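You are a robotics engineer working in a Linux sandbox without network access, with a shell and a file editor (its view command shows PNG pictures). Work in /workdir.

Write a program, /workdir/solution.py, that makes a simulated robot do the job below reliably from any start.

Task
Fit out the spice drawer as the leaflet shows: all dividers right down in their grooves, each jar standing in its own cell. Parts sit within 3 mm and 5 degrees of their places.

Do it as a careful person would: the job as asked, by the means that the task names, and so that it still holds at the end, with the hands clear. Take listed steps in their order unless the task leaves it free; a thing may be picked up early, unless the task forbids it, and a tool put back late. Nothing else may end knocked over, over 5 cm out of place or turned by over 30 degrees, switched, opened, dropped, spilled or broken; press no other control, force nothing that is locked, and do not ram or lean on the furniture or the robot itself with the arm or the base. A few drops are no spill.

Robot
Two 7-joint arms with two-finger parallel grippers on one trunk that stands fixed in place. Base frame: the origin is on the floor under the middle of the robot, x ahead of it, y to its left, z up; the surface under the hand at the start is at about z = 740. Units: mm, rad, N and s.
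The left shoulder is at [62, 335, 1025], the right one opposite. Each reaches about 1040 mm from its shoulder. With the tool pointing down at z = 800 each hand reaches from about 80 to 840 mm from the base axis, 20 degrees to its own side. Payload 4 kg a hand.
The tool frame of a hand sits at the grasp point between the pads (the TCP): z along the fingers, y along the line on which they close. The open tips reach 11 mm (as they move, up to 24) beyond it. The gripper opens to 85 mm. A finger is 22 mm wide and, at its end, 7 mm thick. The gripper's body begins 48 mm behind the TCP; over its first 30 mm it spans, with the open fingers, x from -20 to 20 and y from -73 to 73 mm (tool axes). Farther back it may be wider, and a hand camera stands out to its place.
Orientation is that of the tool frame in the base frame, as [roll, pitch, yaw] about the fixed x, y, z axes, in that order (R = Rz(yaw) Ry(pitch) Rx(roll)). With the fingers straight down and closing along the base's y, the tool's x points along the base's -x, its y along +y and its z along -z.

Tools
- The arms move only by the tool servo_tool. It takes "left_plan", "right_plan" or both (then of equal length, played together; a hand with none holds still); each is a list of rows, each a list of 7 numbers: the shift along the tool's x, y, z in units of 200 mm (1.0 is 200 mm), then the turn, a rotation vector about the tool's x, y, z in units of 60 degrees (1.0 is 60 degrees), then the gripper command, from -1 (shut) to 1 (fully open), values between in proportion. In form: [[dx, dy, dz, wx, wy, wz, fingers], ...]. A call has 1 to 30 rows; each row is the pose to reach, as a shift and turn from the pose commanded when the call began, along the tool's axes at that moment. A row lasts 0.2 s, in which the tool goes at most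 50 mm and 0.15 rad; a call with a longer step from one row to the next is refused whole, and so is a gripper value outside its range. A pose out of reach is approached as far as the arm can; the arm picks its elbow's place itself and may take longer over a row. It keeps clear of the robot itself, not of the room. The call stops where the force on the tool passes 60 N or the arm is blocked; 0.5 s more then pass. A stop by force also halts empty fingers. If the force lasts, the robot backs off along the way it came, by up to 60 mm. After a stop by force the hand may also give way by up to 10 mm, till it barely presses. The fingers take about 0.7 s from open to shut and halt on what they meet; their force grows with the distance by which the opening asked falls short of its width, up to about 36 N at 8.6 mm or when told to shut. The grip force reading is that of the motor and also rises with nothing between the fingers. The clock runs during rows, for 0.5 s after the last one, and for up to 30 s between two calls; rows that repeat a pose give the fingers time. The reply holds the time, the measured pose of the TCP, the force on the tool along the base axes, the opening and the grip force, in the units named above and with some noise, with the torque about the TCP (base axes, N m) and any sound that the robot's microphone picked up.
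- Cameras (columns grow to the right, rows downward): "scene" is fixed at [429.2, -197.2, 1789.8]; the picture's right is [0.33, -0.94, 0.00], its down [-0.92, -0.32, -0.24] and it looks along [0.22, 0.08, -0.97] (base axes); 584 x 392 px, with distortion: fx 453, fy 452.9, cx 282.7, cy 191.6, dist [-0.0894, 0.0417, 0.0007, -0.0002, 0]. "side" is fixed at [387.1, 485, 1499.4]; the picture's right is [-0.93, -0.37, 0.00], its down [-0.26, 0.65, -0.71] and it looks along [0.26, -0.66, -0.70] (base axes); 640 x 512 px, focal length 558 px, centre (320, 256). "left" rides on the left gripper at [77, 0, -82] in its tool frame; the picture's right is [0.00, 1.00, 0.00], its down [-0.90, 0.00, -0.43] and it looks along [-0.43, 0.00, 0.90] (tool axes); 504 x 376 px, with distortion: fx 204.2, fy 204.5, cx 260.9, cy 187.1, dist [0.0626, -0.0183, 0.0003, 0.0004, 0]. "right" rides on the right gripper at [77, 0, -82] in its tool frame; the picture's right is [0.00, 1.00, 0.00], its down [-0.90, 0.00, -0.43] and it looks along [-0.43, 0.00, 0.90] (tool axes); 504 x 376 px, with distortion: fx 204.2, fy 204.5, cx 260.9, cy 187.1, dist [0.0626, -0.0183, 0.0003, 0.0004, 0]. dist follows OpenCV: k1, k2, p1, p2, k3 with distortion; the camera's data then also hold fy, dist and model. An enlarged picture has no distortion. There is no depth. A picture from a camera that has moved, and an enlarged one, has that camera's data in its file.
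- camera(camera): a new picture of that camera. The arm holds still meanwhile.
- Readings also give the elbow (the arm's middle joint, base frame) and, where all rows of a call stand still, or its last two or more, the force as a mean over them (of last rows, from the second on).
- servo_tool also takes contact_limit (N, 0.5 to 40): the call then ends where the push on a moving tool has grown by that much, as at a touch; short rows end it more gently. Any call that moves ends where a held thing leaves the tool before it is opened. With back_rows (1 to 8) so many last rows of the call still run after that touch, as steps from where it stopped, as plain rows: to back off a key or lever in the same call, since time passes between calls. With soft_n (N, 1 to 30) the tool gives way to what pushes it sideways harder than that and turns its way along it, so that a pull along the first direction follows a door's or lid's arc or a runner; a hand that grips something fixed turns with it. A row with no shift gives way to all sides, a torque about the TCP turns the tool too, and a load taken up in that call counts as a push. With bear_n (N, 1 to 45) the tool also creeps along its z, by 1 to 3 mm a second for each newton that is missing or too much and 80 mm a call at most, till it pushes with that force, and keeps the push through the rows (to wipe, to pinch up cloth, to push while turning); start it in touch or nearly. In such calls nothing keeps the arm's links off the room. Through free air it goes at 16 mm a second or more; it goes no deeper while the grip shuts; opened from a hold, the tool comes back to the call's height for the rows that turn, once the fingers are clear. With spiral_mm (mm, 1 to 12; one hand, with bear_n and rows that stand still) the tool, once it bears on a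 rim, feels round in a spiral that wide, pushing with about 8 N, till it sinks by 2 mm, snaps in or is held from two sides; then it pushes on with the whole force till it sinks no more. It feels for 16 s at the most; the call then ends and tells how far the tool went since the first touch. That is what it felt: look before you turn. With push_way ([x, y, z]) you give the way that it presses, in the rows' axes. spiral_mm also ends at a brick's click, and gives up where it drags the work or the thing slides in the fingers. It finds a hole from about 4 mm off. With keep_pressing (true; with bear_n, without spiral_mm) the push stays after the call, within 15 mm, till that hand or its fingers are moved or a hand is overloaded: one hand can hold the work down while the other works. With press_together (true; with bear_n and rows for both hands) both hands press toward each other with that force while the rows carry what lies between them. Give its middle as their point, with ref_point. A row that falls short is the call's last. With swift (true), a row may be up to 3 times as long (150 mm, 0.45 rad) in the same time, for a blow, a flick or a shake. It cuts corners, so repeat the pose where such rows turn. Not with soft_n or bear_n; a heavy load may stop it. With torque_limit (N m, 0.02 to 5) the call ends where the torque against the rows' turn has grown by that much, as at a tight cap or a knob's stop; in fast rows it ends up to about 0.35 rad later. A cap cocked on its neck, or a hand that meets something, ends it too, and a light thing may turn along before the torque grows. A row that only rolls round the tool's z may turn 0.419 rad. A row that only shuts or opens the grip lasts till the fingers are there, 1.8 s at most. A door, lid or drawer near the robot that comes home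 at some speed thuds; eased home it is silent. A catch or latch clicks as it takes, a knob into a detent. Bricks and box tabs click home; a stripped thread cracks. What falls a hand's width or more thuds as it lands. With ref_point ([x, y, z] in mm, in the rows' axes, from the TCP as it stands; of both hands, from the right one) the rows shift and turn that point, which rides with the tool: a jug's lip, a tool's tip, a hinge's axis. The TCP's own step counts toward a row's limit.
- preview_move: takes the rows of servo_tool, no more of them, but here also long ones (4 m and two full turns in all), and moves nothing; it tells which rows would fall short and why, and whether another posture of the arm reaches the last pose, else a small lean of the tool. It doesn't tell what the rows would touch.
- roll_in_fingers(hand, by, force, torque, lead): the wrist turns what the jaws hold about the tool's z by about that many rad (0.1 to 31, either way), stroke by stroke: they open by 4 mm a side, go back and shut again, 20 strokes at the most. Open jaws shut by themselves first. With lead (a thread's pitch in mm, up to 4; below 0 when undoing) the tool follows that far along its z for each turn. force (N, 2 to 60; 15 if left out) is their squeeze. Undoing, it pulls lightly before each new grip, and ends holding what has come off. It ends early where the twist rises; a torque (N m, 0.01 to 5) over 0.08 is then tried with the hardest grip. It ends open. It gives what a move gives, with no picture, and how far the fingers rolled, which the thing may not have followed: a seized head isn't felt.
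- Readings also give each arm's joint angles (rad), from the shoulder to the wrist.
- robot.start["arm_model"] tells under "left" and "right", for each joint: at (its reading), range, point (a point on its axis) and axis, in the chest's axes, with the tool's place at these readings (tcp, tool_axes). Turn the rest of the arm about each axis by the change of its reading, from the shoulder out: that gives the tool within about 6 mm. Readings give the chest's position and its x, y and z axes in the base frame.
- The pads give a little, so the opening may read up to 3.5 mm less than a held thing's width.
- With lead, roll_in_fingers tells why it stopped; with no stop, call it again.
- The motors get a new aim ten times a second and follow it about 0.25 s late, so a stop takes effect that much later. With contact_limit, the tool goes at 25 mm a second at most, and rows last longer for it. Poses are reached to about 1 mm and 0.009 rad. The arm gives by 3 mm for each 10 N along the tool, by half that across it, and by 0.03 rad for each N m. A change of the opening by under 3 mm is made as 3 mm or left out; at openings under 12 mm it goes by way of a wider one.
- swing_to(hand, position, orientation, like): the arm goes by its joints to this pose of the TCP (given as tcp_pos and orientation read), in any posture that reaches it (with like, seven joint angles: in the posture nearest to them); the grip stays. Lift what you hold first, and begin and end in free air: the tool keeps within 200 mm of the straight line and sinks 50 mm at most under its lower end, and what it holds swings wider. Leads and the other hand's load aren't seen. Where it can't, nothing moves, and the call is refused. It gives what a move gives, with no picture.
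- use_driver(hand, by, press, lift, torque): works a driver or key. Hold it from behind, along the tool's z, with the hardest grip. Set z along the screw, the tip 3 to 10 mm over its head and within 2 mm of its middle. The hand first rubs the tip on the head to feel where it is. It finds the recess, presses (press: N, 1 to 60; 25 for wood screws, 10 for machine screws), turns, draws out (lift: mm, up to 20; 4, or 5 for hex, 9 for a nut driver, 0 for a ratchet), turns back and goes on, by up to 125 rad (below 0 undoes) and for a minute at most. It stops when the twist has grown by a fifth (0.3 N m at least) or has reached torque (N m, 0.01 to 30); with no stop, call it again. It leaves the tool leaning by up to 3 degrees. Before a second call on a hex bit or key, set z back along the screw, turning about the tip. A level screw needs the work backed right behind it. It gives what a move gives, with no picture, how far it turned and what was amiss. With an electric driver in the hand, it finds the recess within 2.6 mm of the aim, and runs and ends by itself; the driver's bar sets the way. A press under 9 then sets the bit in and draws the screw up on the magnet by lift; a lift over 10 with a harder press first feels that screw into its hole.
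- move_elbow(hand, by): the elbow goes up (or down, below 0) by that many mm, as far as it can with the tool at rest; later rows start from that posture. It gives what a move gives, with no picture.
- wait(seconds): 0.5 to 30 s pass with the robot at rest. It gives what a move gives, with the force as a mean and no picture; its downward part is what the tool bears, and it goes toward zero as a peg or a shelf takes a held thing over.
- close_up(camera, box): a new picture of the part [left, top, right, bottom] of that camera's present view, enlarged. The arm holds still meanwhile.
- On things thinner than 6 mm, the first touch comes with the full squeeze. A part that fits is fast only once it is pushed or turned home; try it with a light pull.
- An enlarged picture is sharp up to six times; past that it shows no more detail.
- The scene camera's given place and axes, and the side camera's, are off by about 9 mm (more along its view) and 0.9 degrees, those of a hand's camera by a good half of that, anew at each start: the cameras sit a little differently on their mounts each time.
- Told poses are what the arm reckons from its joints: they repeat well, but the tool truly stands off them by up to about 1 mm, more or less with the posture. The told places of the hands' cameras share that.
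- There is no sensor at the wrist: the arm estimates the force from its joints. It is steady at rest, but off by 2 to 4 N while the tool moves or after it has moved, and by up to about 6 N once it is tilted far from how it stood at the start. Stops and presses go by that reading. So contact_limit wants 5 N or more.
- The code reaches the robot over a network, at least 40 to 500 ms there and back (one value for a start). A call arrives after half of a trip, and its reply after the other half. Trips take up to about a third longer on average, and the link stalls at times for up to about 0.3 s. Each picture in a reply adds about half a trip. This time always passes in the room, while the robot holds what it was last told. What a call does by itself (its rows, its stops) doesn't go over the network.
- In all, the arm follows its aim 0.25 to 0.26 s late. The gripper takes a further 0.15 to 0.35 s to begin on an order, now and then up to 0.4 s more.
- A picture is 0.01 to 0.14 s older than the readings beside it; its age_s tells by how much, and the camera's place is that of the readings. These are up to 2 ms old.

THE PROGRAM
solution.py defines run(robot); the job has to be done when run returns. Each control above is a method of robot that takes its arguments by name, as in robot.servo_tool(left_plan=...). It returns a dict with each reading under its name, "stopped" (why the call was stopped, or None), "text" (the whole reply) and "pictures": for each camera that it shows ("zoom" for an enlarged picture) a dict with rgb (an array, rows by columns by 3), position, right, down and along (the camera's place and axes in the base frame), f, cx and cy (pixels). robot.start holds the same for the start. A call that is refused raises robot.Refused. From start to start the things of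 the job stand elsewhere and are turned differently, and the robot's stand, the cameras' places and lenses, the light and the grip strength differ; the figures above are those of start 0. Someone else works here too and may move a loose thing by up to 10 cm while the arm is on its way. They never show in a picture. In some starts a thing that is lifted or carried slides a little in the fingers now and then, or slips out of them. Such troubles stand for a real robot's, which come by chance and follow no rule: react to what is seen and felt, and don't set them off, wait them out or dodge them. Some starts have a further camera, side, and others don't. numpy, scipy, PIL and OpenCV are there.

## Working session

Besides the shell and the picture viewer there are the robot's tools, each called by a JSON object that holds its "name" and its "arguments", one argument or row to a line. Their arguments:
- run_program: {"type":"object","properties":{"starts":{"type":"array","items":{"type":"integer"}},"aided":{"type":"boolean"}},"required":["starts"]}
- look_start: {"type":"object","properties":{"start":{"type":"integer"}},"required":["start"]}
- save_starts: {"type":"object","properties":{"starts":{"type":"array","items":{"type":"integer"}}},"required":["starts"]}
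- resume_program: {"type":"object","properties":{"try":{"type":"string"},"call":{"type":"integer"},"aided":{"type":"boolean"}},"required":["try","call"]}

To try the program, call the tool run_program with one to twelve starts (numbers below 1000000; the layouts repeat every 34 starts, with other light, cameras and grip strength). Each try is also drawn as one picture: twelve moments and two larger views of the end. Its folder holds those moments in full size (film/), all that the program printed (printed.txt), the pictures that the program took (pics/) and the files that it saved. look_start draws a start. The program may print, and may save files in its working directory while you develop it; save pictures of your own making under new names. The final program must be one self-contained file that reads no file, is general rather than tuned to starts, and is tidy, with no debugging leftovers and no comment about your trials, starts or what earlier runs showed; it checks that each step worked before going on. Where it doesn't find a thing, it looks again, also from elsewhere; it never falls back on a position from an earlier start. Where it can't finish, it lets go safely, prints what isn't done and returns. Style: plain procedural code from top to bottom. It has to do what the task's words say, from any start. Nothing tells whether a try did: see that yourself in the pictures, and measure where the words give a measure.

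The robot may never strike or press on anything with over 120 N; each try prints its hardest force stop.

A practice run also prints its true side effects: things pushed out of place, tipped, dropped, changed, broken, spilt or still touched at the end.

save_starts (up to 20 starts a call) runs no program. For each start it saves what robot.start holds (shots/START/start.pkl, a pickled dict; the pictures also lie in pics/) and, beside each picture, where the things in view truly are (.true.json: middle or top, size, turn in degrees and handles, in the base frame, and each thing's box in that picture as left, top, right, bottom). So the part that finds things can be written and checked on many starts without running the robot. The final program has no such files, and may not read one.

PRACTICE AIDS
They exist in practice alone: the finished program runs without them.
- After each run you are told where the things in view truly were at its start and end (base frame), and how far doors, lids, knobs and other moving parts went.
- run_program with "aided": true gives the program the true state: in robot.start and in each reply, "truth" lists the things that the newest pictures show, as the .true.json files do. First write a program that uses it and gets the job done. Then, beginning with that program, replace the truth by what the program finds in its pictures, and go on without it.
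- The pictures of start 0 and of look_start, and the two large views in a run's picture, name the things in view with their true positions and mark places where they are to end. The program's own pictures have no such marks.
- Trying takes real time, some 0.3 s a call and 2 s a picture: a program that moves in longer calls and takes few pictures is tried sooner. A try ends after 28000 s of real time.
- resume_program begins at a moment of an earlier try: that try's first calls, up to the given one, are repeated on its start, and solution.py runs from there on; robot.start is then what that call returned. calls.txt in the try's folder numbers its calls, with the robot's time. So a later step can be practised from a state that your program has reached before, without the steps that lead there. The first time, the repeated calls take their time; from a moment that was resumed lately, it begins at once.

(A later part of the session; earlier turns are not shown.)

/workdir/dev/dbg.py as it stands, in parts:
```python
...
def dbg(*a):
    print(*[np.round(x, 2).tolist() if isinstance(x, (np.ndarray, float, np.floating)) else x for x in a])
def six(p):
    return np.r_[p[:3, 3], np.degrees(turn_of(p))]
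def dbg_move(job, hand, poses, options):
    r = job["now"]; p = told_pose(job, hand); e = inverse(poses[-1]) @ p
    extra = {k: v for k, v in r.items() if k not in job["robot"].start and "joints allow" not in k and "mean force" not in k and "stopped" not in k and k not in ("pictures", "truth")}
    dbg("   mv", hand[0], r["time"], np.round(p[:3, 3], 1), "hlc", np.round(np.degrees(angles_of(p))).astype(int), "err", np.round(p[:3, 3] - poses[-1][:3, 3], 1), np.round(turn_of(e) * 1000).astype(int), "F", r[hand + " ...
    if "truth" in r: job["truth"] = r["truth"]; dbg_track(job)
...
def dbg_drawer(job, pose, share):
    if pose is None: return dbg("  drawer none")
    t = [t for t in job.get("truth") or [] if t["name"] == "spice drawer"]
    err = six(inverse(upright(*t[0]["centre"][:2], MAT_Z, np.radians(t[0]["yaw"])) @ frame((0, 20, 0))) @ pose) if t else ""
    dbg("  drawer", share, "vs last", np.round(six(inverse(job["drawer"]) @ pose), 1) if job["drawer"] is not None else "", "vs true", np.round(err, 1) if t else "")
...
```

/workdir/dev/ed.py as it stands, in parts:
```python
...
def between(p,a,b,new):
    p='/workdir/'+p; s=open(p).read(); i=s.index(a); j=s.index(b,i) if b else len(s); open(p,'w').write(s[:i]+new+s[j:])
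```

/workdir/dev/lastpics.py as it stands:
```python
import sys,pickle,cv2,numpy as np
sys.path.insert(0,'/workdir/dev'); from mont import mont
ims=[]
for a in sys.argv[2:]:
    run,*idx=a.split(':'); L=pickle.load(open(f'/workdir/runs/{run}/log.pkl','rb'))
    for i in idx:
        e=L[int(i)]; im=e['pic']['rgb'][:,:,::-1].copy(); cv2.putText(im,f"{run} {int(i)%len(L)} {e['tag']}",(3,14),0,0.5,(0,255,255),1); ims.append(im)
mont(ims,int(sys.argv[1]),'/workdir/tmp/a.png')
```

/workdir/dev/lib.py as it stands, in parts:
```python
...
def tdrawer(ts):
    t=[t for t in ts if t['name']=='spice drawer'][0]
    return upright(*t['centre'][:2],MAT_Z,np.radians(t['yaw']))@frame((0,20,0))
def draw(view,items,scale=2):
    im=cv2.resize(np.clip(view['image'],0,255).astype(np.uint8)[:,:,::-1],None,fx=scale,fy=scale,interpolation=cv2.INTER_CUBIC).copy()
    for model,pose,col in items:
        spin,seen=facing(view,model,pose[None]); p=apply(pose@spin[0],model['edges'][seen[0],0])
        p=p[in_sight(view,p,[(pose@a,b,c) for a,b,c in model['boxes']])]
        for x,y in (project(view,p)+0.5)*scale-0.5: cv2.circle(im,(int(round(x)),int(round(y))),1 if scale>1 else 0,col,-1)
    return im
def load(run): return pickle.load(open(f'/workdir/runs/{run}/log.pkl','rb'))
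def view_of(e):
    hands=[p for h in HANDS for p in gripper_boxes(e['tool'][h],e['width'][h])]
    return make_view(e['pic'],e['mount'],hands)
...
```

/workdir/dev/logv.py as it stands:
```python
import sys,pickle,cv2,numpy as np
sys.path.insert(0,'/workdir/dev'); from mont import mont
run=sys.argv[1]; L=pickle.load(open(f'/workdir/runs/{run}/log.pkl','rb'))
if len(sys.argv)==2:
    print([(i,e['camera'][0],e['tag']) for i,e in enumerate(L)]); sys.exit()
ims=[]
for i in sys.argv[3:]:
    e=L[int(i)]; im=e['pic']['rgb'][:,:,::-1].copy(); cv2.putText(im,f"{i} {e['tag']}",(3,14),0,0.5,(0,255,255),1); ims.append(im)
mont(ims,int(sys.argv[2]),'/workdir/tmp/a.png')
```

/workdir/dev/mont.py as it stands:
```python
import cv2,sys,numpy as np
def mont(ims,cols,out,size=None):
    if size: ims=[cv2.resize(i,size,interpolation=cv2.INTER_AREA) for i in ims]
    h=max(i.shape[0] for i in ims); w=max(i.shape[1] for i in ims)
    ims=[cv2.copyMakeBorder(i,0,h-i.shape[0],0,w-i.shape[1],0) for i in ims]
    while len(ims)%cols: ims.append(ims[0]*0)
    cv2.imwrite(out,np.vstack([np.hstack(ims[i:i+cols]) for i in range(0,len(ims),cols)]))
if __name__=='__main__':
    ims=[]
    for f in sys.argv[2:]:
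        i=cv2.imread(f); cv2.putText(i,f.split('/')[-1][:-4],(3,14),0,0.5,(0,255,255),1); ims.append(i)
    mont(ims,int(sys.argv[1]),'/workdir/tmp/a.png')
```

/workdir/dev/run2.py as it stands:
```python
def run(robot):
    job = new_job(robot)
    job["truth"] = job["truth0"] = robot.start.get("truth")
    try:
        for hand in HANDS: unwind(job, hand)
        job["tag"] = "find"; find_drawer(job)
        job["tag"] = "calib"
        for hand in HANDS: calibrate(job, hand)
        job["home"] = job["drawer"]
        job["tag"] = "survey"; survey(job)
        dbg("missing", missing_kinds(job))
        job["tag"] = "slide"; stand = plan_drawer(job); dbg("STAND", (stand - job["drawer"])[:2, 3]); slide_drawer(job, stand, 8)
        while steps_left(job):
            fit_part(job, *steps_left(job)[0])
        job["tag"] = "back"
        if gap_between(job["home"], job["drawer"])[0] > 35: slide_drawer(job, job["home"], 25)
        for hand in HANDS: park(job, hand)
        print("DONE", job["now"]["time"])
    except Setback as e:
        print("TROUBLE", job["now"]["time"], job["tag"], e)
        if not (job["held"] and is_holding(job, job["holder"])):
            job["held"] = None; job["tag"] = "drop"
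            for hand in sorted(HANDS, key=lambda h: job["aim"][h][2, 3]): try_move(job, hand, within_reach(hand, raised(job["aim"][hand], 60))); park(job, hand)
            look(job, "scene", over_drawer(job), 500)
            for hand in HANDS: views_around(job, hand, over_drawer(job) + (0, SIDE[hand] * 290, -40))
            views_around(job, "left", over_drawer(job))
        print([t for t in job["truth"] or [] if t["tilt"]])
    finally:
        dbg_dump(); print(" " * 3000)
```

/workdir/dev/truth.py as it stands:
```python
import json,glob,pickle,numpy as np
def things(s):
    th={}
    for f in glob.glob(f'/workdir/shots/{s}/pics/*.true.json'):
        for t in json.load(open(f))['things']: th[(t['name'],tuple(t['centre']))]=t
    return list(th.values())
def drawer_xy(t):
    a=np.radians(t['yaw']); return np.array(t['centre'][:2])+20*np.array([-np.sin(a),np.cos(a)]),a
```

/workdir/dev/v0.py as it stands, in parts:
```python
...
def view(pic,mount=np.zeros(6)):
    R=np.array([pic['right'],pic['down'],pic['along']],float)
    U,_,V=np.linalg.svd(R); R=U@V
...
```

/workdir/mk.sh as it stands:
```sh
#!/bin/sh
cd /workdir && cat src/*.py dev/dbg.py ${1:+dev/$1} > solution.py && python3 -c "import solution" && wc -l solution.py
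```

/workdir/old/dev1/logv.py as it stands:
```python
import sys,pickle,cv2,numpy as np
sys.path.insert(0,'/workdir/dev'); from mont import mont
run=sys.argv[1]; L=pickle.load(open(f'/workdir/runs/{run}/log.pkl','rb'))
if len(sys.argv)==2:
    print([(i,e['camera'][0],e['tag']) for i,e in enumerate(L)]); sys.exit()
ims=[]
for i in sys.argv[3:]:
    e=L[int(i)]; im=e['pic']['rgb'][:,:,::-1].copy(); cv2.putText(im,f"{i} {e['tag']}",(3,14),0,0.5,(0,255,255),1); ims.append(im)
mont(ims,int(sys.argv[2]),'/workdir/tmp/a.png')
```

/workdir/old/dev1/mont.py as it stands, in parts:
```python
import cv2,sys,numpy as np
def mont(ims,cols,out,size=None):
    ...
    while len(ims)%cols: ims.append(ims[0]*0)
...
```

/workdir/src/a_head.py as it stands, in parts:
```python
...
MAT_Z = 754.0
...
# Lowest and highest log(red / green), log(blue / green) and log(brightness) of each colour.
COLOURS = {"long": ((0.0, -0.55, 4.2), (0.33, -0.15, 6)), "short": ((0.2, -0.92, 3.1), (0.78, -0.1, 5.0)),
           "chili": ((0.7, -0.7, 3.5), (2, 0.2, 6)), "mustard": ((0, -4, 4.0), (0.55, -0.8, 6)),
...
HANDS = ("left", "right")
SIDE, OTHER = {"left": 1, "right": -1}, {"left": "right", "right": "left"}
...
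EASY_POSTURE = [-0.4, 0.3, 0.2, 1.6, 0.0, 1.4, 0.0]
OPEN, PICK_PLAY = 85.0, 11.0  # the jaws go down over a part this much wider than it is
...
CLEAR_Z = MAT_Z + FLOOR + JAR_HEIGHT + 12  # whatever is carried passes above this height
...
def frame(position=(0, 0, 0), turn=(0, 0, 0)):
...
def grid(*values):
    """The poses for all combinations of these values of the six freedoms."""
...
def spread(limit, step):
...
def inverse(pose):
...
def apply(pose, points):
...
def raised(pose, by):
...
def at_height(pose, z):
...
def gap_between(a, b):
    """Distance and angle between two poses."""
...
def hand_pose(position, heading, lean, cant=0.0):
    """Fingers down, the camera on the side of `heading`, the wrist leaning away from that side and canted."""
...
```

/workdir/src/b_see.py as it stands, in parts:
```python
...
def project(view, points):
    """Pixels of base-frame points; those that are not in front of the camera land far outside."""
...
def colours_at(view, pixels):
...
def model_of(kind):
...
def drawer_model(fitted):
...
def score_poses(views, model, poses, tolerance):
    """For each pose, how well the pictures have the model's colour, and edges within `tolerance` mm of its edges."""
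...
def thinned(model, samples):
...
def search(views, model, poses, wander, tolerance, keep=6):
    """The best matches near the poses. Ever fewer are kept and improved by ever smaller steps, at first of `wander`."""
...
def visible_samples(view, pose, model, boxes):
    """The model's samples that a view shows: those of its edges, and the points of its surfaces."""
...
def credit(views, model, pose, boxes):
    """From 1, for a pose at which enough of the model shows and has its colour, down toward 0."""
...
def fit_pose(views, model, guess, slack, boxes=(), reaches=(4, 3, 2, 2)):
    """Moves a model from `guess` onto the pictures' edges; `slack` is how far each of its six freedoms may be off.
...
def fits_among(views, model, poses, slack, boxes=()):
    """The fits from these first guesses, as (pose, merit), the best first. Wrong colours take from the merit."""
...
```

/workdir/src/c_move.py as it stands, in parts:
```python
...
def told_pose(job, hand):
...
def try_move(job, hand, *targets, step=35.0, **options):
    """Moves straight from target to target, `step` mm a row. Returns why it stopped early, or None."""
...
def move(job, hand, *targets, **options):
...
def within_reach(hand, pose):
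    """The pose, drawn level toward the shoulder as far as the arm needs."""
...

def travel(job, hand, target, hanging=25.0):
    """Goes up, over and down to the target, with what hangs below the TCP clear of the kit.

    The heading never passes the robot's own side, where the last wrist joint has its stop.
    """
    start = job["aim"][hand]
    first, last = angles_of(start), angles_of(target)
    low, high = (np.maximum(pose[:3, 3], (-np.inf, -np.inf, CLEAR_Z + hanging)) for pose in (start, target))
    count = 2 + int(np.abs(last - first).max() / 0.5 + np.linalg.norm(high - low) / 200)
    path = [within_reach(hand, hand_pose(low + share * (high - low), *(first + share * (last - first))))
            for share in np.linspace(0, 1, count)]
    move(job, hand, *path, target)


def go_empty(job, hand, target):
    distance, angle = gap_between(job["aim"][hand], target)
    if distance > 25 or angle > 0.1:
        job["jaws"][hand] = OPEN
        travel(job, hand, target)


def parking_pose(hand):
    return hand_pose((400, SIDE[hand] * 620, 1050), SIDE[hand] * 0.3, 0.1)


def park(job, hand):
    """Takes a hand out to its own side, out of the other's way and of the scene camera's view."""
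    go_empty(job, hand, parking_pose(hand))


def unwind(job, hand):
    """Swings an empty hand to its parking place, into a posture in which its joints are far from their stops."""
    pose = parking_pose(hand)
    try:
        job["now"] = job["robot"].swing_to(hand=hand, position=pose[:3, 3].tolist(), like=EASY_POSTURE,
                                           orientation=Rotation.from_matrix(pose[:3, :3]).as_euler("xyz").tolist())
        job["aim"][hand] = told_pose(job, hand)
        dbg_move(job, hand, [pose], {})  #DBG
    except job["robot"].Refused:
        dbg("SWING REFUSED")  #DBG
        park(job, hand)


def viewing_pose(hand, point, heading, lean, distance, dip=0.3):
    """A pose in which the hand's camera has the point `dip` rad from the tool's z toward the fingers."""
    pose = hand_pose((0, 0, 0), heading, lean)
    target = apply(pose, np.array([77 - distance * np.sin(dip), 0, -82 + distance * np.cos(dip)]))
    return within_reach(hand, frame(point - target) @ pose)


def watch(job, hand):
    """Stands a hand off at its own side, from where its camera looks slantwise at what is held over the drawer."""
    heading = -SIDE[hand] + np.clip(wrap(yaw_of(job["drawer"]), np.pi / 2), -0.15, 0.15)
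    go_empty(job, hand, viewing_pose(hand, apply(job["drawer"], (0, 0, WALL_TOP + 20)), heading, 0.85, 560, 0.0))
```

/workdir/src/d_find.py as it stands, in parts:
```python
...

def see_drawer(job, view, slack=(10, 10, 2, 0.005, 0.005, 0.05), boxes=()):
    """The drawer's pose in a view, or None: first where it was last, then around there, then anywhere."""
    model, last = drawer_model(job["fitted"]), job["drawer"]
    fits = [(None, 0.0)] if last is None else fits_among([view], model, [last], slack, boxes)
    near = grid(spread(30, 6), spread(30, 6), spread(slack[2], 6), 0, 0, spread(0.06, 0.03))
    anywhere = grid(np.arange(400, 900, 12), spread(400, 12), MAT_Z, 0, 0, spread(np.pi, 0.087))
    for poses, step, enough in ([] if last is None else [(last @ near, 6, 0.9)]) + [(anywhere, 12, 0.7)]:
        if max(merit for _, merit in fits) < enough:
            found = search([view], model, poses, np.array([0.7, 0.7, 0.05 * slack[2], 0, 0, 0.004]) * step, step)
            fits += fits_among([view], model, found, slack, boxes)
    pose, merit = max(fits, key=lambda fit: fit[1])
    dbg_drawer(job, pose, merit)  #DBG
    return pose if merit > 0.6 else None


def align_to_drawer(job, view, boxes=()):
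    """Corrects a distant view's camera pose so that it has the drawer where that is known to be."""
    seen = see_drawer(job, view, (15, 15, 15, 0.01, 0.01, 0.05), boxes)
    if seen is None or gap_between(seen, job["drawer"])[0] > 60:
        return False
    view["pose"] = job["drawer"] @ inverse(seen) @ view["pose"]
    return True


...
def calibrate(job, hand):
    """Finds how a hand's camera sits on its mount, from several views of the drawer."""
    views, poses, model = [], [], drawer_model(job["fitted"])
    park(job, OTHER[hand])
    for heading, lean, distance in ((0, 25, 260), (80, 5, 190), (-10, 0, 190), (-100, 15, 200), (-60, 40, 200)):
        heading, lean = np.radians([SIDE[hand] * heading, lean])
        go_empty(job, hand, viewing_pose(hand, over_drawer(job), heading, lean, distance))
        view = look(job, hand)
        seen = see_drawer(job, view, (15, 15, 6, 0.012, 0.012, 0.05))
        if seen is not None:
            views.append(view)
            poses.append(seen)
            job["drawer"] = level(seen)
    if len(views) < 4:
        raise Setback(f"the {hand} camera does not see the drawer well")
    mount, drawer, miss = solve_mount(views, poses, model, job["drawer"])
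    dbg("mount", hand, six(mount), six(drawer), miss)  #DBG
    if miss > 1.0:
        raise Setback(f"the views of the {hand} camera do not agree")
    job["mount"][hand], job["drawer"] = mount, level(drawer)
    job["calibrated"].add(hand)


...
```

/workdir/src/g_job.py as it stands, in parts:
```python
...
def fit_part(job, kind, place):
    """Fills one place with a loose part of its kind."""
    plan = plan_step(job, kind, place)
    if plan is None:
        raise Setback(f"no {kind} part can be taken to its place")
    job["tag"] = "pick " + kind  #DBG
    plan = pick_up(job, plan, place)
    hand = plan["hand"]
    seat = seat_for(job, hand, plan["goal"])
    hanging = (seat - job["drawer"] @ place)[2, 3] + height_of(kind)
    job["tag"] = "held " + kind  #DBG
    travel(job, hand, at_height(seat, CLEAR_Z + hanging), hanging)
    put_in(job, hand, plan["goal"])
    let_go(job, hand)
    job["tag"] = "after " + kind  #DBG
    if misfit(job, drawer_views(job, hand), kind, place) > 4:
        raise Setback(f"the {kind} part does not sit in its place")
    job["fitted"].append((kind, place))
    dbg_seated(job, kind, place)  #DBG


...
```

```bash
cd /workdir && for s in 30 31 32 33 36 37; do echo "== $s"; grep -v "^ *$" runs/014_start$s/printed.txt | grep -v "^   pic" | grep -B7 -m1 TROUBLE | sed 's/, /,/g' | cut -c1-230; done
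```

```text
== 30
  found short [588.3,-475.8,810.2,-0.0,0.0,1.7] 0.96 true [-1.3,-0.2,-0.2] tilt 0
  found short [585.7,-389.7,810.3,0.0,0.0,1.7] 0.95 true [-0.7,-0.3,-0.3] tilt 0
  found short [587.0,-432.8,810.1,-0.0,0.1,1.8] 0.95 true [-1.0,-0.2,-0.1] tilt 0
  found short [584.3,-346.6,810.2,-0.0,0.0,1.7] 0.92 true [-0.3,-0.4,-0.2] tilt 0
missing []
STAND [0.0,0.0]
   mv r 119.7 [428.1,-482.7,1078.4] hlc [44,41,0] err [34.0,15.3,-28.7] [-176,-142,184] F [0.1,-1.4,0.4] w 85.2 q [-1.1,1.6,-2.8,1.8,-1.9,-2.0,3.1]   {'right hand out of reach,approached as far as the arm can': 'row 11 (row 11: jo
TROUBLE 119.7 pick long the right hand did not get through its move (the arm fell short)
== 31
   mv l 422.9 [740.6,261.7,894.8] hlc [1,20,0] err [0.1,-0.7,-0.2] [6,3,0] F [-1.6,0.4,-0.8] w 55.1 q [2.9,-0.9,2.5,1.3,0.8,0.9,-0.6]   
  close chili [745.9,262.7,842.6,-0.1,0.2,1.0] 0.92 true [-0.8,-0.7,1.4] tilt 0
    by mustard [678.3,253.1,842.2,0.1,0.2,1.2] 0.93 true [-0.2,-1.2,1.8] tilt 0
   mv l 425.7 [741.0,262.4,850.7] hlc [1,20,0] err [0.2,-0.2,0.4] [6,3,2] F [-2.6,-0.2,1.8] w 55.1 q [2.9,-0.9,2.5,1.3,0.8,0.8,-0.6] 10  
   mv l 427.6 [740.7,262.8,850.8] hlc [1,20,0] err [-0.1,0.2,0.5] [0,3,-1] F [-1.4,-0.4,0.7] w 42.9 q [2.9,-0.9,2.5,1.3,0.8,0.8,-0.6]   
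   mv l 428.9 [740.6,262.4,875.5] hlc [1,20,0] err [-0.2,-0.2,0.2] [0,3,-1] F [-2.1,-0.2,0.1] w 42.9 q [2.9,-0.9,2.4,1.3,0.8,0.9,-0.6]   
   mv l 432.1 [739.3,90.1,966.1] hlc [-9,20,0] err [0.9,70.8,-0.1] [26,-2,-68] F [-0.9,0.8,-0.6] w 42.9 q [3.1,-1.2,1.7,1.0,1.4,1.5,-0.7]   {'left hand out of reach,approached as far as the arm can': 'row 9 (row 9: joint 1 at its 
TROUBLE 432.1 held chili the left hand did not get through its move (the arm fell short)
== 32
  drawer 0.58 vs last [-0.1,12.9,-3.2,0.3,0.6,0.6] vs true [9.5,0.1,-0.7,0.3,0.6,0.7]
   mv l 36.6 [589.5,-83.8,931.0] hlc [-10,0,0] err [-0.2,0.2,-1.0] [2,0,0] F [-2.0,-0.7,2.0] w 85.2 q [0.5,1.1,-0.5,0.6,0.4,1.6,-0.6]   
  drawer 0.94 vs last [-10.5,1.0,-13.7,-0.5,0.3,0.6] vs true [-0.9,-11.7,-11.2,-0.5,0.3,0.7]
   mv l 42.2 [619.8,-32.4,928.0] hlc [-100,15,0] err [0.0,0.3,-0.2] [1,3,-2] F [-1.1,-1.5,-0.7] w 85.2 q [0.2,1.1,-0.9,0.8,0.6,1.4,1.0]   
  drawer 0.91 vs last [-8.7,11.4,-11.2,0.2,0.5,-0.0] vs true [-9.3,0.1,-13.7,0.2,0.5,0.7]
   mv l 46.2 [581.1,3.8,898.9] hlc [-60,40,0] err [0.1,0.6,-0.6] [-1,-2,-1] F [-1.4,-0.5,0.4] w 85.2 q [-0.2,0.8,-0.8,1.8,0.4,0.2,0.3]   
  drawer 0.57 vs last [7.7,-2.6,-3.0,-0.1,-0.9,-0.1] vs true [-0.9,-2.7,-5.5,-0.1,-0.9,0.6]
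TROUBLE 46.2 calib the left camera does not see the drawer well
== 33
   mv l 521.4 [790.4,286.7,891.5] hlc [2,35,0] err [0.9,-0.6,-0.6] [-5,0,2] F [0.7,1.1,3.8] w 54.7 q [2.8,-0.9,2.5,1.4,1.1,0.6,-0.9]   
  close chili [797.6,287.4,842.1,0.1,0.2,1.8] 1.0 true [0.5,0.5,1.9] tilt 0
    by mustard [722.1,283.8,842.7,0.1,0.1,3.9] 0.95 true [0.0,0.2,1.3] tilt 0
   mv l 524.9 [790.7,287.2,846.4] hlc [2,35,0] err [1.1,0.0,-0.8] [-4,-1,0] F [-0.3,1.8,2.2] w 54.7 q [2.8,-1.0,2.5,1.4,1.3,0.5,-1.0] 10  
   mv l 527.4 [791.0,287.8,847.1] hlc [2,35,0] err [1.4,0.6,-0.1] [-2,0,1] F [-1.2,1.5,2.4] w 42.7 q [2.8,-1.0,2.5,1.4,1.3,0.5,-1.0]   
   mv l 528.9 [791.0,287.5,871.8] hlc [2,35,0] err [1.4,0.3,-0.4] [-1,-1,-1] F [0.5,0.7,-0.1] w 42.7 q [2.8,-0.9,2.4,1.4,1.2,0.6,-1.0]   
   mv l 532.8 [774.6,36.6,963.2] hlc [-13,35,0] err [15.2,198.0,0.3] [112,0,-164] F [-0.3,1.7,1.6] w 42.7 q [3.1,-1.2,1.6,1.1,1.7,1.3,-0.9]   {'left hand out of reach,approached as far as the arm can': 'row 13 (row 13: joint 1 at 
TROUBLE 532.8 held chili the left hand did not get through its move (the arm fell short)
== 36
  drawer 0.88 vs last [0.4,-0.3,-0.4,-0.1,0.0,0.1] vs true [0.1,-0.2,-1.6,-0.1,0.0,-0.2]
  drawer 0.9 vs last [0.5,0.5,1.4,-0.0,-0.1,-0.1] vs true [0.6,0.4,-0.2,-0.0,-0.1,-0.3]
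  misfit long [0.44,0.03,1.48,0.01,-0.09,-0.04] 0.85
SEATED long 272.4 true [-0.3,0.5,1.6] tilt 0
   mv l 277.6 [419.3,219.9,1106.5] hlc [-49,48,0] err [-0.8,-0.7,0.5] [4,-4,0] F [1.4,-1.2,0.4] w 85.2 q [1.2,-0.5,1.0,2.2,-0.2,0.6,0.8]   
   mv r 281.2 [603.0,-330.4,920.1] hlc [-1,20,0] err [1.8,0.5,1.2] [3,5,5] F [0.2,-0.8,0.1] w 85.2 q [0.6,0.6,0.9,1.8,-0.8,0.7,0.6]   
  close short [632.0,-331.3,808.6,0.0,-0.0,-0.9] 0.26 true [-1.0,0.3,1.4] tilt 0
TROUBLE 281.2 pick short a part is not where it was
== 37
   mv l 206.1 [740.4,233.5,853.8] hlc [-2,20,0] err [0.9,-0.0,0.2] [1,-4,-1] F [-1.6,-1.1,1.8] w 16.7 q [0.6,1.0,0.8,1.3,-0.8,0.9,0.4]   
  close long [743.2,233.3,808.8,-0.1,0.3,-1.7] 0.97 true [-0.1,0.7,1.2] tilt 0
   mv l 209.1 [740.1,233.2,807.9] hlc [-2,20,0] err [0.8,-0.3,0.3] [1,-2,-1] F [-1.4,0.2,2.7] w 16.7 q [0.5,1.0,0.8,1.3,-0.9,0.8,0.5] 10  
   mv l 210.8 [739.9,233.6,808.3] hlc [-2,20,0] err [0.6,0.1,0.7] [2,-4,2] F [-1.0,1.0,1.6] w 5.9 q [0.5,1.0,0.8,1.3,-0.9,0.8,0.5]   
   mv l 212.2 [739.6,232.5,833.4] hlc [-2,20,0] err [0.3,-1.0,0.8] [2,-2,1] F [-1.4,-0.3,-0.1] w 5.9 q [0.5,1.0,0.8,1.3,-0.9,0.8,0.4]   
   mv l 215.1 [676.5,9.7,923.5] hlc [-6,20,0] err [-0.2,-0.6,-0.0] [6,0,-2] F [0.0,-0.8,0.8] w 0.0 q [1.0,0.9,1.0,1.1,-0.7,1.1,-0.0]  stopped in row 12 (left hand): the held thing left the tool; the comma 
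   !CHANGED long divider [696.0,35.0,802.0] yaw -7.0 tilt 90 [766.0,838.0] from [675.0,-43.0,794.0]
TROUBLE 215.1 held long the left hand did not get through its move (stopped in row 12 (left hand): the held thing left the tool; the commanded pose is now the measured one)
```

```bash
cd /workdir && python3 dev/logv.py 014_start36 | tr -d "'" | cut -c1-1500 | tail -c 500; python3 dev/logv.py 014_start37 | tr -d "'" | tail -c 300;  python3 dev/lastpics.py 3 014_start36:-11 014_start32:1:2 014_start37:-3:-2:-1
```

```text
ng), (31, l, held long), (32, r, held long), (33, l, held long), (34, r, held long), (35, l, after long), (36, r, after long), (37, l, pick long), (38, l, pick long), (39, l, held long), (40, r, held long), (41, l, held long), (42, r, held long), (43, l, held long), (44, r, held long), (45, l, after long), (46, r, after long), (47, r, pick short), (48, s, drop), (49, l, drop), (50, l, drop), (51, l, drop), (52, r, drop), (53, r, drop), (54, r, drop), (55, l, drop), (56, l, drop), (57, l, drop)]
 long), (24, r, held long), (25, l, held long), (26, r, held long), (27, l, after long), (28, r, after long), (29, l, pick long), (30, l, pick long), (31, s, drop), (32, l, drop), (33, l, drop), (34, l, drop), (35, r, drop), (36, r, drop), (37, r, drop), (38, l, drop), (39, l, drop), (40, l, drop)]
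```

View /workdir/tmp/a.png

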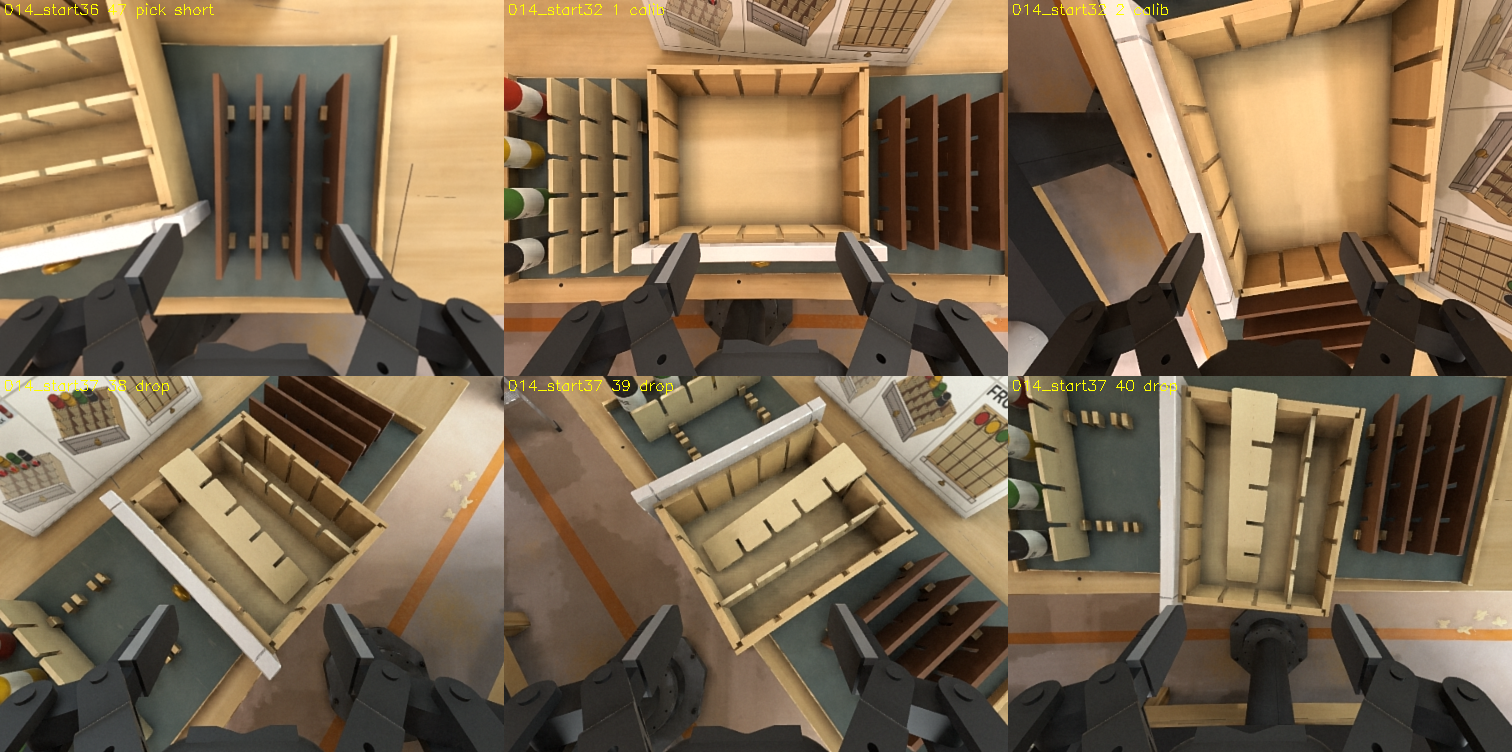

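```bash
cd /workdir/dev && cat > t1.py <<'E'
from lib import *
L=load('014_start36'); e=L[47]; v=view_of(e)
for kind,pose in e['loose']:
    if kind=='short':
        m=model_of(kind); ed,pts=visible_samples(v,pose,m,[])
        c=np.log(colours_at(v,project(v,apply(pose,pts)))+2)
        print(len(ed),len(m['edges']),len(pts),fit_pose([v],m,pose,(1,3,0.7,0.01,0.003,0.02))[1],credit([v],m,pose,[]),np.median(c[:,0]-c[:,1]),np.median(c[:,2]-c[:,1]),np.percentile(c.max(1),[50,90]))
for run in ('014_start32','013_start28','012_start6'):
  L=load(run)
  for e in L[:11]:
    if e['tag']!='calib': continue
    job=dict(drawer=e['drawer'],fitted=[],truth=L[0]['truth']); t=time.time()
    see_drawer(job,view_of(e),(15,15,13,0.012,0.012,0.05))
E
python3 t1.py
```

```text
97 318 38 0.9278350515463918 0.9948717948717949 0.48995888 -0.45037413 [4.12 5.03]
111 318 43 0.8738738738738738 0.9272727272727272 0.40124655 -0.3623023 [4.23 5.04]
111 318 43 0.8648648648648649 0.95 0.30134726 -0.29859447 [4.41 5.06]
66 318 16 1.0 0.25882352941176473 0.38560367 -0.34609556 [5.04 5.07]
  drawer 0.58 vs last [-7.5, 5.0, -0.1, -1.2, -1.0, 0.7] vs true [2.1, -7.8, 2.4, -1.2, -1.0, 0.8]
  drawer 0.92 vs last [0.8, 12.5, -14.6, -0.3, -0.4, 0.6] vs true [10.4, -0.2, -12.1, -0.3, -0.4, 0.7]
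  drawer 0.94 vs last [-10.5, 1.0, -13.7, -0.5, 0.3, 0.6] vs true [-0.9, -11.7, -11.2, -0.5, 0.3, 0.7]
  drawer 0.91 vs last [-8.7, 11.4, -11.2, 0.2, 0.5, -0.0] vs true [-9.3, 0.1, -13.7, 0.2, 0.5, 0.7]
  drawer 0.94 vs last [6.5, -3.1, -14.0, -0.4, 0.3, -0.0] vs true [-2.1, -3.1, -16.5, -0.4, 0.3, 0.7]
  drawer 0.86 vs last [-17.4, 13.1, -8.5, -0.0, 0.5, 0.9] vs true [-4.9, 3.8, -6.0, -0.0, 0.5, 0.9]
  drawer 0.97 vs last [-1.5, -6.2, -2.2, -0.1, 0.0, 0.2] vs true [-5.7, -2.4, -4.7, -0.1, 0.0, 1.1]
  drawer 0.96 vs last [2.8, 8.2, -1.7, 0.1, 0.1, -0.0] vs true [-3.0, 5.9, -4.2, 0.1, 0.1, 1.1]
  drawer 0.93 vs last [8.0, -2.5, -3.2, 0.4, -0.1, -0.1] vs true [5.2, 3.5, -5.7, 0.4, -0.1, 1.0]
  drawer 0.94 vs last [-5.3, 2.1, -4.8, 0.6, 0.4, -0.3] vs true [-0.3, 5.0, -7.3, 0.6, 0.4, 0.8]
  drawer 0.92 vs last [-2.0, -3.3, 12.8, -0.4, 0.0, -0.1] vs true [-2.2, -3.2, 10.7, -0.4, 0.0, 0.1]
  drawer 0.98 vs last [-27.0, -262.0, 7.3, -0.6, -0.7, 179.5] vs true [-5.5, -1.1, 9.8, -0.5, 0.4, 0.1]
  drawer 0.99 vs last [4.1, -7.1, 6.8, -0.5, -0.0, -0.0] vs true [-1.0, -7.7, 9.3, -0.5, -0.0, 0.1]
  drawer 0.98 vs last [9.0, -2.1, 7.9, -0.0, -0.6, -0.1] vs true [3.9, -2.7, 10.4, -0.0, -0.6, 0.1]
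  drawer 0.93 vs last [-5.2, 0.2, 8.2, -0.3, -0.5, -0.1] vs true [-2.0, -2.5, 10.7, -0.3, -0.5, 0.0]
  drawer 0.92 vs last [19.1, -3.3, -7.6, -0.3, 0.1, 1.1] vs true [2.9, -3.1, -10.1, -0.3, 0.1, 0.4]
  drawer 0.92 vs last [3.1, 5.3, -6.0, -0.4, -0.2, -0.0] vs true [6.1, 2.6, -8.5, -0.4, -0.2, 0.3]
  drawer 0.78 vs last [4.7, 9.4, -5.5, 0.1, -0.3, 0.0] vs true [1.3, -6.3, -8.0, -0.5, -0.2, -179.7]
  drawer 0.9 vs last [6.2, -4.5, -6.8, 0.3, -0.4, -180.0] vs true [-5.4, -1.6, -9.2, 0.3, 0.2, 0.3]
  drawer 0.96 vs last [6.0, -1.1, -8.2, -0.2, 0.1, -0.0] vs true [0.9, -3.0, -10.7, -0.2, 0.1, 0.3]
```

```bash
cd /workdir && python3 - <<'E'
import sys; sys.path.insert(0,'dev'); from ed import *
sub('src/a_head.py','(0.78, -0.1, 5.0))','(0.78, -0.1, 5.25))')
sub('src/d_find.py','(15, 15, 6, 0.012, 0.012, 0.05)','(15, 15, 18, 0.012, 0.012, 0.05)')
E
cd dev && cat > t1.py <<'E'
from lib import *
import lib
res=[]
lib.dbg_drawer=lambda job,pose,merit: res.append(merit)
for run in sys.argv[1:]:
  run=run.split('/')[-1]; L=load(run); res.clear(); t=time.time(); dz=[]
  for e in L[:11]:
    if e['tag']!='calib': continue
    job=dict(drawer=e['drawer'],fitted=[],truth=L[0]['truth'])
    p=see_drawer(job,view_of(e),(15,15,18,0.012,0.012,0.05)); dz.append(np.nan if p is None else p[2,3]-MAT_Z)
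  print(run,np.array(res),np.round(dz),round(time.time()-t))
E
(OMP_NUM_THREADS=1 python3 t1.py ../runs/013* > ../tmp/s1.txt & OMP_NUM_THREADS=1 python3 t1.py ../runs/014* > ../tmp/s2.txt; wait; cat ../tmp/s1.txt ../tmp/s2.txt)
```

```text
013_start12 [0.92 0.79 0.87 0.82 0.96 0.94 0.89 0.92 0.92 0.94] [-4. -5. -3. -3. -5. -7. -6. -7. -7. -7.] 6
013_start21 [0.97 0.98 0.98 0.99 0.97 0.97 0.96 1.   0.99 0.98] [-5. -7. -7. -6. -3.  0. -0. -0.  0.  1.] 3
013_start22 [0.92 0.93 0.92 0.92 0.94 0.93 0.93 0.96 0.94 0.97] [ 7.  6.  6.  7.  7. -6. -5. -4. -6. -7.] 6
013_start23 [0.96 0.84 0.98 0.98 0.96 0.96 0.98 0.99 0.35 0.96] [ -9. -10. -10. -10.  -8.   3.   5.   6.  nan   0.] 8
013_start24 [0.94 0.91 0.95 0.95 0.97 0.96 0.99 0.98 1.   1.  ] [-5. -5. -4. -5. -5.  6.  5.  6.  6.  6.] 3
013_start25 [0.95 0.35 0.84 0.99 0.98 0.97 0.98 0.98 0.99 0.98] [-3. nan -5. -5. -1.  5.  4.  4.  4.  4.] 7
013_start26 [0.92 0.97 0.9  0.91 0.93 0.95 0.89 0.9  0.89 0.95] [-11.  -6. -11. -12. -12.  -0.  -3.  -3.  -2.   1.] 6
013_start27 [0.92 0.92 0.93 0.92 0.94 0.93 0.92 0.92 0.92 0.95] [-4. -5. -5. -5. -3.  3.  2.  3.  3.  3.] 3
013_start28 [0.86 0.97 0.96 0.93 0.94 0.92 0.98 0.99 0.98 0.93] [-6. -5. -4. -6. -7. 11. 10.  9. 10. 11.] 10
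013_start29 [0.93 0.89 0.91 0.88 0.94 0.94 0.93 0.94 0.96 0.99] [ -9. -13. -11. -10.  -8.   5.   6.   5.   4.   3.] 6
013_start3 [0.97 0.97 1.   1.   0.99 0.98 1.   0.98 1.   0.99] [ 3.  3.  3.  3.  1.  1. -0. -0.  1.  1.] 1
013_start6 [0.91 0.91 0.93 0.92 0.96 0.95 0.94 0.94 0.94 0.98] [-10.  -9.  -8.  -9. -11.  -1.  -3.  -3.  -2.   1.] 6
014_start30 [0.86 0.84 0.89 0.87 0.9  0.89 0.9  0.91 0.9  0.91] [ 4.  5.  4.  4.  2. -0.  1.  2.  0. -2.] 6
014_start31 [0.94 0.91 0.92 0.93 0.97 0.95 0.94 0.95 0.97 0.98] [-1.  1.  0. -0. -2. -1. -2. -1. -1. -1.] 2
014_start32 [0.94 0.92 0.94 0.91 0.94] [-15. -12. -11. -14. -16.] 3
014_start33 [0.99 0.97 0.98 0.99 0.99 0.98 0.97 1.   0.58 1.  ] [ 4.  3.  2.  4.  4. -6. -3. -3. nan -8.] 5
014_start34 [0.93 0.92 0.94 0.95 0.98 0.96 0.99 0.98 0.98 0.96] [ -9.  -8.  -7.  -8. -10.   7.   5.   4.   6.   7.] 6
014_start35 [0.93 0.99 0.86 0.91 0.96 0.94 0.67 0.93 0.92 0.93] [ 5.  4.  2.  3.  5. -4. -3. -6. -5. -4.] 5
014_start36 [0.93 0.89 0.9  0.91 0.96 0.94 0.92 0.95 0.93 0.96] [-3. -2. -2. -3. -4. -2. -3. -2. -2. -1.] 2
014_start37 [0.91 0.62 1.   0.95 0.98 0.95 0.99 0.99 0.98 0.97] [ -5. -19.  -4.  -4.  -5.   1.   2.   2.   2.   1.] 4
```

```bash
cd /workdir/dev && cat > t2.py <<'E'
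from lib import *
ims=[]
for run,i in (('013_start25',2),('013_start23',9),('014_start33',9),('014_start37',2),('014_start35',7)):
    L=load(run); e=L[i]; v=view_of(e); m=drawer_model([]); last=e['drawer']; td=tdrawer(L[0]['truth'])
    near=last@grid(spread(30,6),spread(30,6),spread(18,6),0,0,spread(0.06,0.03))
    f=search([v],m,near,np.array([0.7,0.7,0.9,0,0,0.004])*6,6)
    fits=fits_among([v],m,f,(15,15,18,0.012,0.012,0.05))
    g=fits_among([v],m,td@grid(spread(12,6),spread(12,6),(-6,0,6),0,0,0),(15,15,18,0.012,0.012,0.05))[0]
    print(run,'found',[(six(inverse(last)@p).round(),round(s,2)) for p,s in fits[:3]],'\n  best',six(inverse(last)@g[0]),g[1])
    print('  scores',score_poses([v],m,np.array([fits[0][0],g[0]]),1),score_poses([v],thinned(m,100),np.array([fits[0][0],g[0]]),6), np.percentile(score_poses([v],thinned(m,100),near,6),[50,99,100]))
    ims.append(draw(v,[(m,fits[0][0],(0,0,255)),(m,g[0],(0,255,0))],1))
mont(ims,3,'/workdir/tmp/a.png')
E
python3 t2.py
```

```text
013_start25 found [(array([ 17.,   6., -15.,  -1.,  -1.,  -1.]), np.float64(0.35)), (array([ 29.,   6., -15.,   0.,  -1.,  -1.]), np.float64(0.26)), (array([ 2., 12.,  5., -1.,  1., -1.]), np.float64(0.24))] 
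  best [ 7.98 -4.65 -3.12  0.14 -0.13 -0.07] 0.972972972972973
  scores [0.5  0.63] [0.56 0.64] [0.09 0.42 0.61]
013_start23 found [(array([-13.,   5., -19.,  -1.,   1.,  -1.]), np.float64(0.3)), (array([-15.,  12., -13.,   0.,   2.,  -0.]), np.float64(0.28)), (array([ 17.,   4., -25.,  -0.,  -0.,  -0.]), np.float64(0.16))] 
  best [-10.7    2.97   1.71   0.14   0.17  -0.03] 0.9827586206896551
  scores [0.63 0.65] [0.69 0.67] [0.1  0.58 0.74]
014_start33 found [(array([ -8.,   7., -19.,   0.,   0.,   0.]), np.float64(0.58)), (array([-8., 16., -3.,  1.,  1.,  0.]), np.float64(0.39)), (array([ -5.,  12., -11.,   0.,  -1.,   2.]), np.float64(0.3))] 
  best [-8.1   6.83 -2.76  0.75 -0.07  0.02] 0.9896694214876033
  scores [0.84 0.63] [0.74 0.68] [0.11 0.6  0.74]
014_start37 found [(array([  4.,   9., -16.,  -0.,  -0.,  -0.]), np.float64(0.62)), (array([ 4., 19., -3.,  0., -0., -0.]), np.float64(0.45)), (array([ -4.,  17., -11.,   0.,  -0.,  -0.]), np.float64(0.33))] 
  best [ 4.39  9.12 -2.33  0.27 -0.53 -0.15] 0.9599109131403119
  scores [0.85 1.01] [0.86 0.98] [0.11 0.67 0.78]
014_start35 found [(array([ -9.,  -4., -10.,  -1.,  -0.,   0.]), np.float64(0.4)), (array([ -4.,   1., -17.,   1.,  -0.,   0.]), np.float64(0.39)), (array([-15.,   1., -17.,  -1.,  -0.,  -0.]), np.float64(0.37))] 
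  best [-2.08 -8.3  -3.83 -0.68  0.02  0.24] 0.904639175257732
  scores [0.69 0.99] [0.73 0.87] [0.25 0.63 0.73]
```

View /workdir/tmp/a.png

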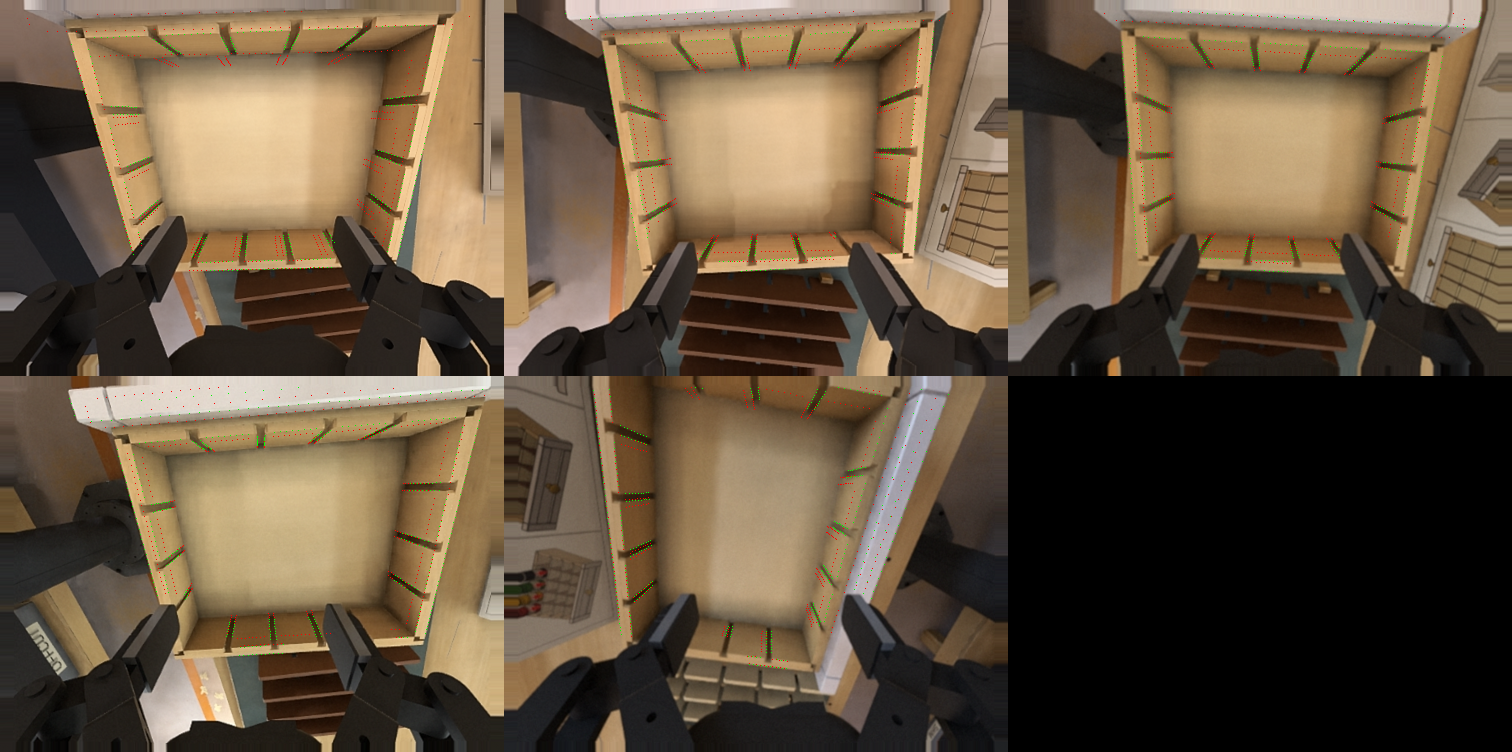

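```bash
cd /workdir && python3 - <<'E'
import sys; sys.path.insert(0,'dev'); from ed import *
between('src/d_find.py','def see_drawer','def align_to_drawer','''def see_drawer(job, view, slack=(10, 10, 2, 0.005, 0.005, 0.05), boxes=()):
    """The drawer's pose in a view, or None: first where it was last, then around there, then anywhere."""
    model, last = drawer_model(job["fitted"]), job["drawer"]
    fits, rounds = [(None, 0.0)], []
    if last is not None:
        fits = fits_among([view], model, [last], slack, boxes)
        rounds = [(last @ grid(spread(30, 6), spread(30, 6), z, 0, 0, spread(0.06, 0.03)), 6, 0.8)
                  for z in sorted(spread(slack[2], 6), key=abs)]
    rounds.append((grid(np.arange(400, 900, 12), spread(400, 12), MAT_Z, 0, 0, spread(np.pi, 0.087)), 12, 0.7))
    for poses, step, enough in rounds:
        if max(merit for _, merit in fits) < enough:
            found = search([view], model, poses, np.array([0.7, 0.7, 0.3, 0, 0, 0.004]) * step, step)
            fits += fits_among([view], model, found, slack, boxes)
    pose, merit = max(fits, key=lambda fit: fit[1])
    dbg_drawer(job, pose, merit)  #DBG
    return pose if merit > 0.65 else None


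''')
sub('src/d_find.py','((0, 25, 260), (80, 5, 190), (-10, 0, 190), (-100, 15, 200), (-60, 40, 200))','((0, 25, 260), (80, 5, 215), (-10, 0, 200), (-100, 15, 215), (-60, 40, 215))')
between('src/c_move.py','def go_empty','def viewing_pose','''def parking_pose(hand):
    """Out at the hand's own side, out of the other's way and of the scene camera's view."""
    return hand_pose((400, SIDE[hand] * 620, 1050), SIDE[hand] * 0.3, 0.1)


def is_twisted(job, hand):
    joints = np.array(job["now"][hand + "_joint angles"])
    return np.abs(joints[[0, 2, 4]]).max() > 1.9 or joints[[1, 3, 5]].min() < 0.05 or abs(joints[6]) > 2.6


def unwind(job, hand):
    """Swings an arm from high up to its parking place, into a posture in which its joints are far from their stops."""
    here, pose = job["aim"][hand], parking_pose(hand)
    if here[0, 3] > 540 or here[2, 3] < 1000:
        up = raised(here, max(0, CLEAR_Z + 25 - here[2, 3]))
        back = frame((min(0, 500 - here[0, 3]), 0, max(0, 1020 - here[2, 3]))) @ here
        try_move(job, hand, within_reach(hand, up), within_reach(hand, back))
    try:
        job["now"] = job["robot"].swing_to(hand=hand, position=pose[:3, 3].tolist(), like=EASY_POSTURE,
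                                           orientation=Rotation.from_matrix(pose[:3, :3]).as_euler("xyz").tolist())
    except job["robot"].Refused:
        dbg("SWING REFUSED")  #DBG
        return
    job["aim"][hand] = told_pose(job, hand)
    dbg_move(job, hand, [pose], {"contact_limit": "swing"})  #DBG


def go_empty(job, hand, target):
    """Takes an empty hand to a pose, by way of its parking place if the arm has to be unwound."""
    if gap_between(job["aim"][hand], target) < (25, 0) and gap_between(job["aim"][hand], target)[1] < 0.1:
        return
    job["jaws"][hand] = OPEN
    if is_twisted(job, hand) or try_move(job, hand, *way_to(job, hand, target)):
        unwind(job, hand)
        move(job, hand, *way_to(job, hand, target))


def park(job, hand):
    go_empty(job, hand, parking_pose(hand))


''')
sub('src/c_move.py','''    if gap_between(job["aim"][hand], target) < (25, 0) and gap_between(job["aim"][hand], target)[1] < 0.1:
''','''    distance, angle = gap_between(job["aim"][hand], target)
    if distance < 25 and angle < 0.1:
''')
sub('src/c_move.py','''def travel(job, hand, target, hanging=25.0):
    """Goes up, over and down to the target, with what hangs below the TCP clear of the kit.''','''def way_to(job, hand, target, hanging=25.0):
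    """Poses that lead up, over and down to the target, with what hangs below the TCP clear of the kit.''')
sub('src/c_move.py','    move(job, hand, *path, target)\n','    return [*path, target]\n')
sub('src/g_job.py','travel(job, hand, at_height(seat, CLEAR_Z + hanging), hanging)','move(job, hand, *way_to(job, hand, at_height(seat, CLEAR_Z + hanging), hanging))')
sub('dev/run2.py','        for hand in HANDS: unwind(job, hand)\n','')
E
./mk.sh run2.py; cd dev; (OMP_NUM_THREADS=1 python3 t1.py ../runs/013* > ../tmp/s1.txt & OMP_NUM_THREADS=1 python3 t1.py ../runs/014* > ../tmp/s2.txt; wait; cat ../tmp/s1.txt ../tmp/s2.txt | awk '{print}' | cut -c1-70)
```

```text
1307 solution.py
013_start12 [0.92 0.79 0.87 0.82 0.96 0.94 0.89 0.92 0.92 0.94] [-4. -
013_start21 [0.97 0.98 0.98 0.99 0.97 0.97 0.96 1.   0.99 0.98] [-5. -
013_start22 [0.92 0.93 0.92 0.92 0.85 0.93 0.93 0.96 0.94 0.97] [ 7.  
013_start23 [0.96 0.84 0.98 0.98 0.8  0.96 0.98 0.99 0.98 0.96] [ -9. 
013_start24 [0.94 0.91 0.95 0.95 0.97 0.96 0.99 0.98 1.   1.  ] [-5. -
013_start25 [0.95 0.97 0.84 0.99 0.98 0.97 0.98 0.98 0.99 0.98] [-3. -
013_start26 [0.88 0.97 0.9  0.91 0.93 0.95 0.89 0.9  0.89 0.89] [-11. 
013_start27 [0.92 0.92 0.93 0.92 0.94 0.93 0.92 0.92 0.92 0.95] [-4. -
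013_start28 [0.82 0.97 0.96 0.93 0.94 0.92 0.98 0.99 0.98 0.93] [-6. -
013_start29 [0.93 0.89 0.91 0.88 0.94 0.94 0.93 0.94 0.96 0.99] [ -9. 
013_start3 [0.97 0.97 1.   1.   0.99 0.98 1.   0.98 1.   0.99] [ 3.  3
013_start6 [0.91 0.91 0.93 0.92 0.96 0.95 0.94 0.84 0.94 0.98] [-10.  
014_start30 [0.86 0.84 0.89 0.87 0.9  0.89 0.9  0.91 0.9  0.91] [ 4.  
014_start31 [0.94 0.91 0.92 0.8  0.97 0.95 0.94 0.95 0.97 0.98] [-1.  
014_start32 [0.94 0.92 0.94 0.91 0.94] [-15. -12. -11. -14. -16.] 7
014_start33 [0.99 0.97 0.98 0.99 0.99 0.98 0.97 1.   0.51 1.  ] [ 4.  
014_start34 [0.88 0.82 0.94 0.95 0.98 0.96 0.99 0.98 0.98 0.96] [ -9. 
014_start35 [0.93 0.99 0.86 0.91 0.96 0.94 0.9  0.93 0.92 0.93] [ 5.  
014_start36 [0.93 0.89 0.9  0.91 0.96 0.94 0.92 0.95 0.93 0.96] [-3. -
014_start37 [0.91 0.62 1.   0.95 0.98 0.95 0.99 0.99 0.98 0.97] [-5. n
```

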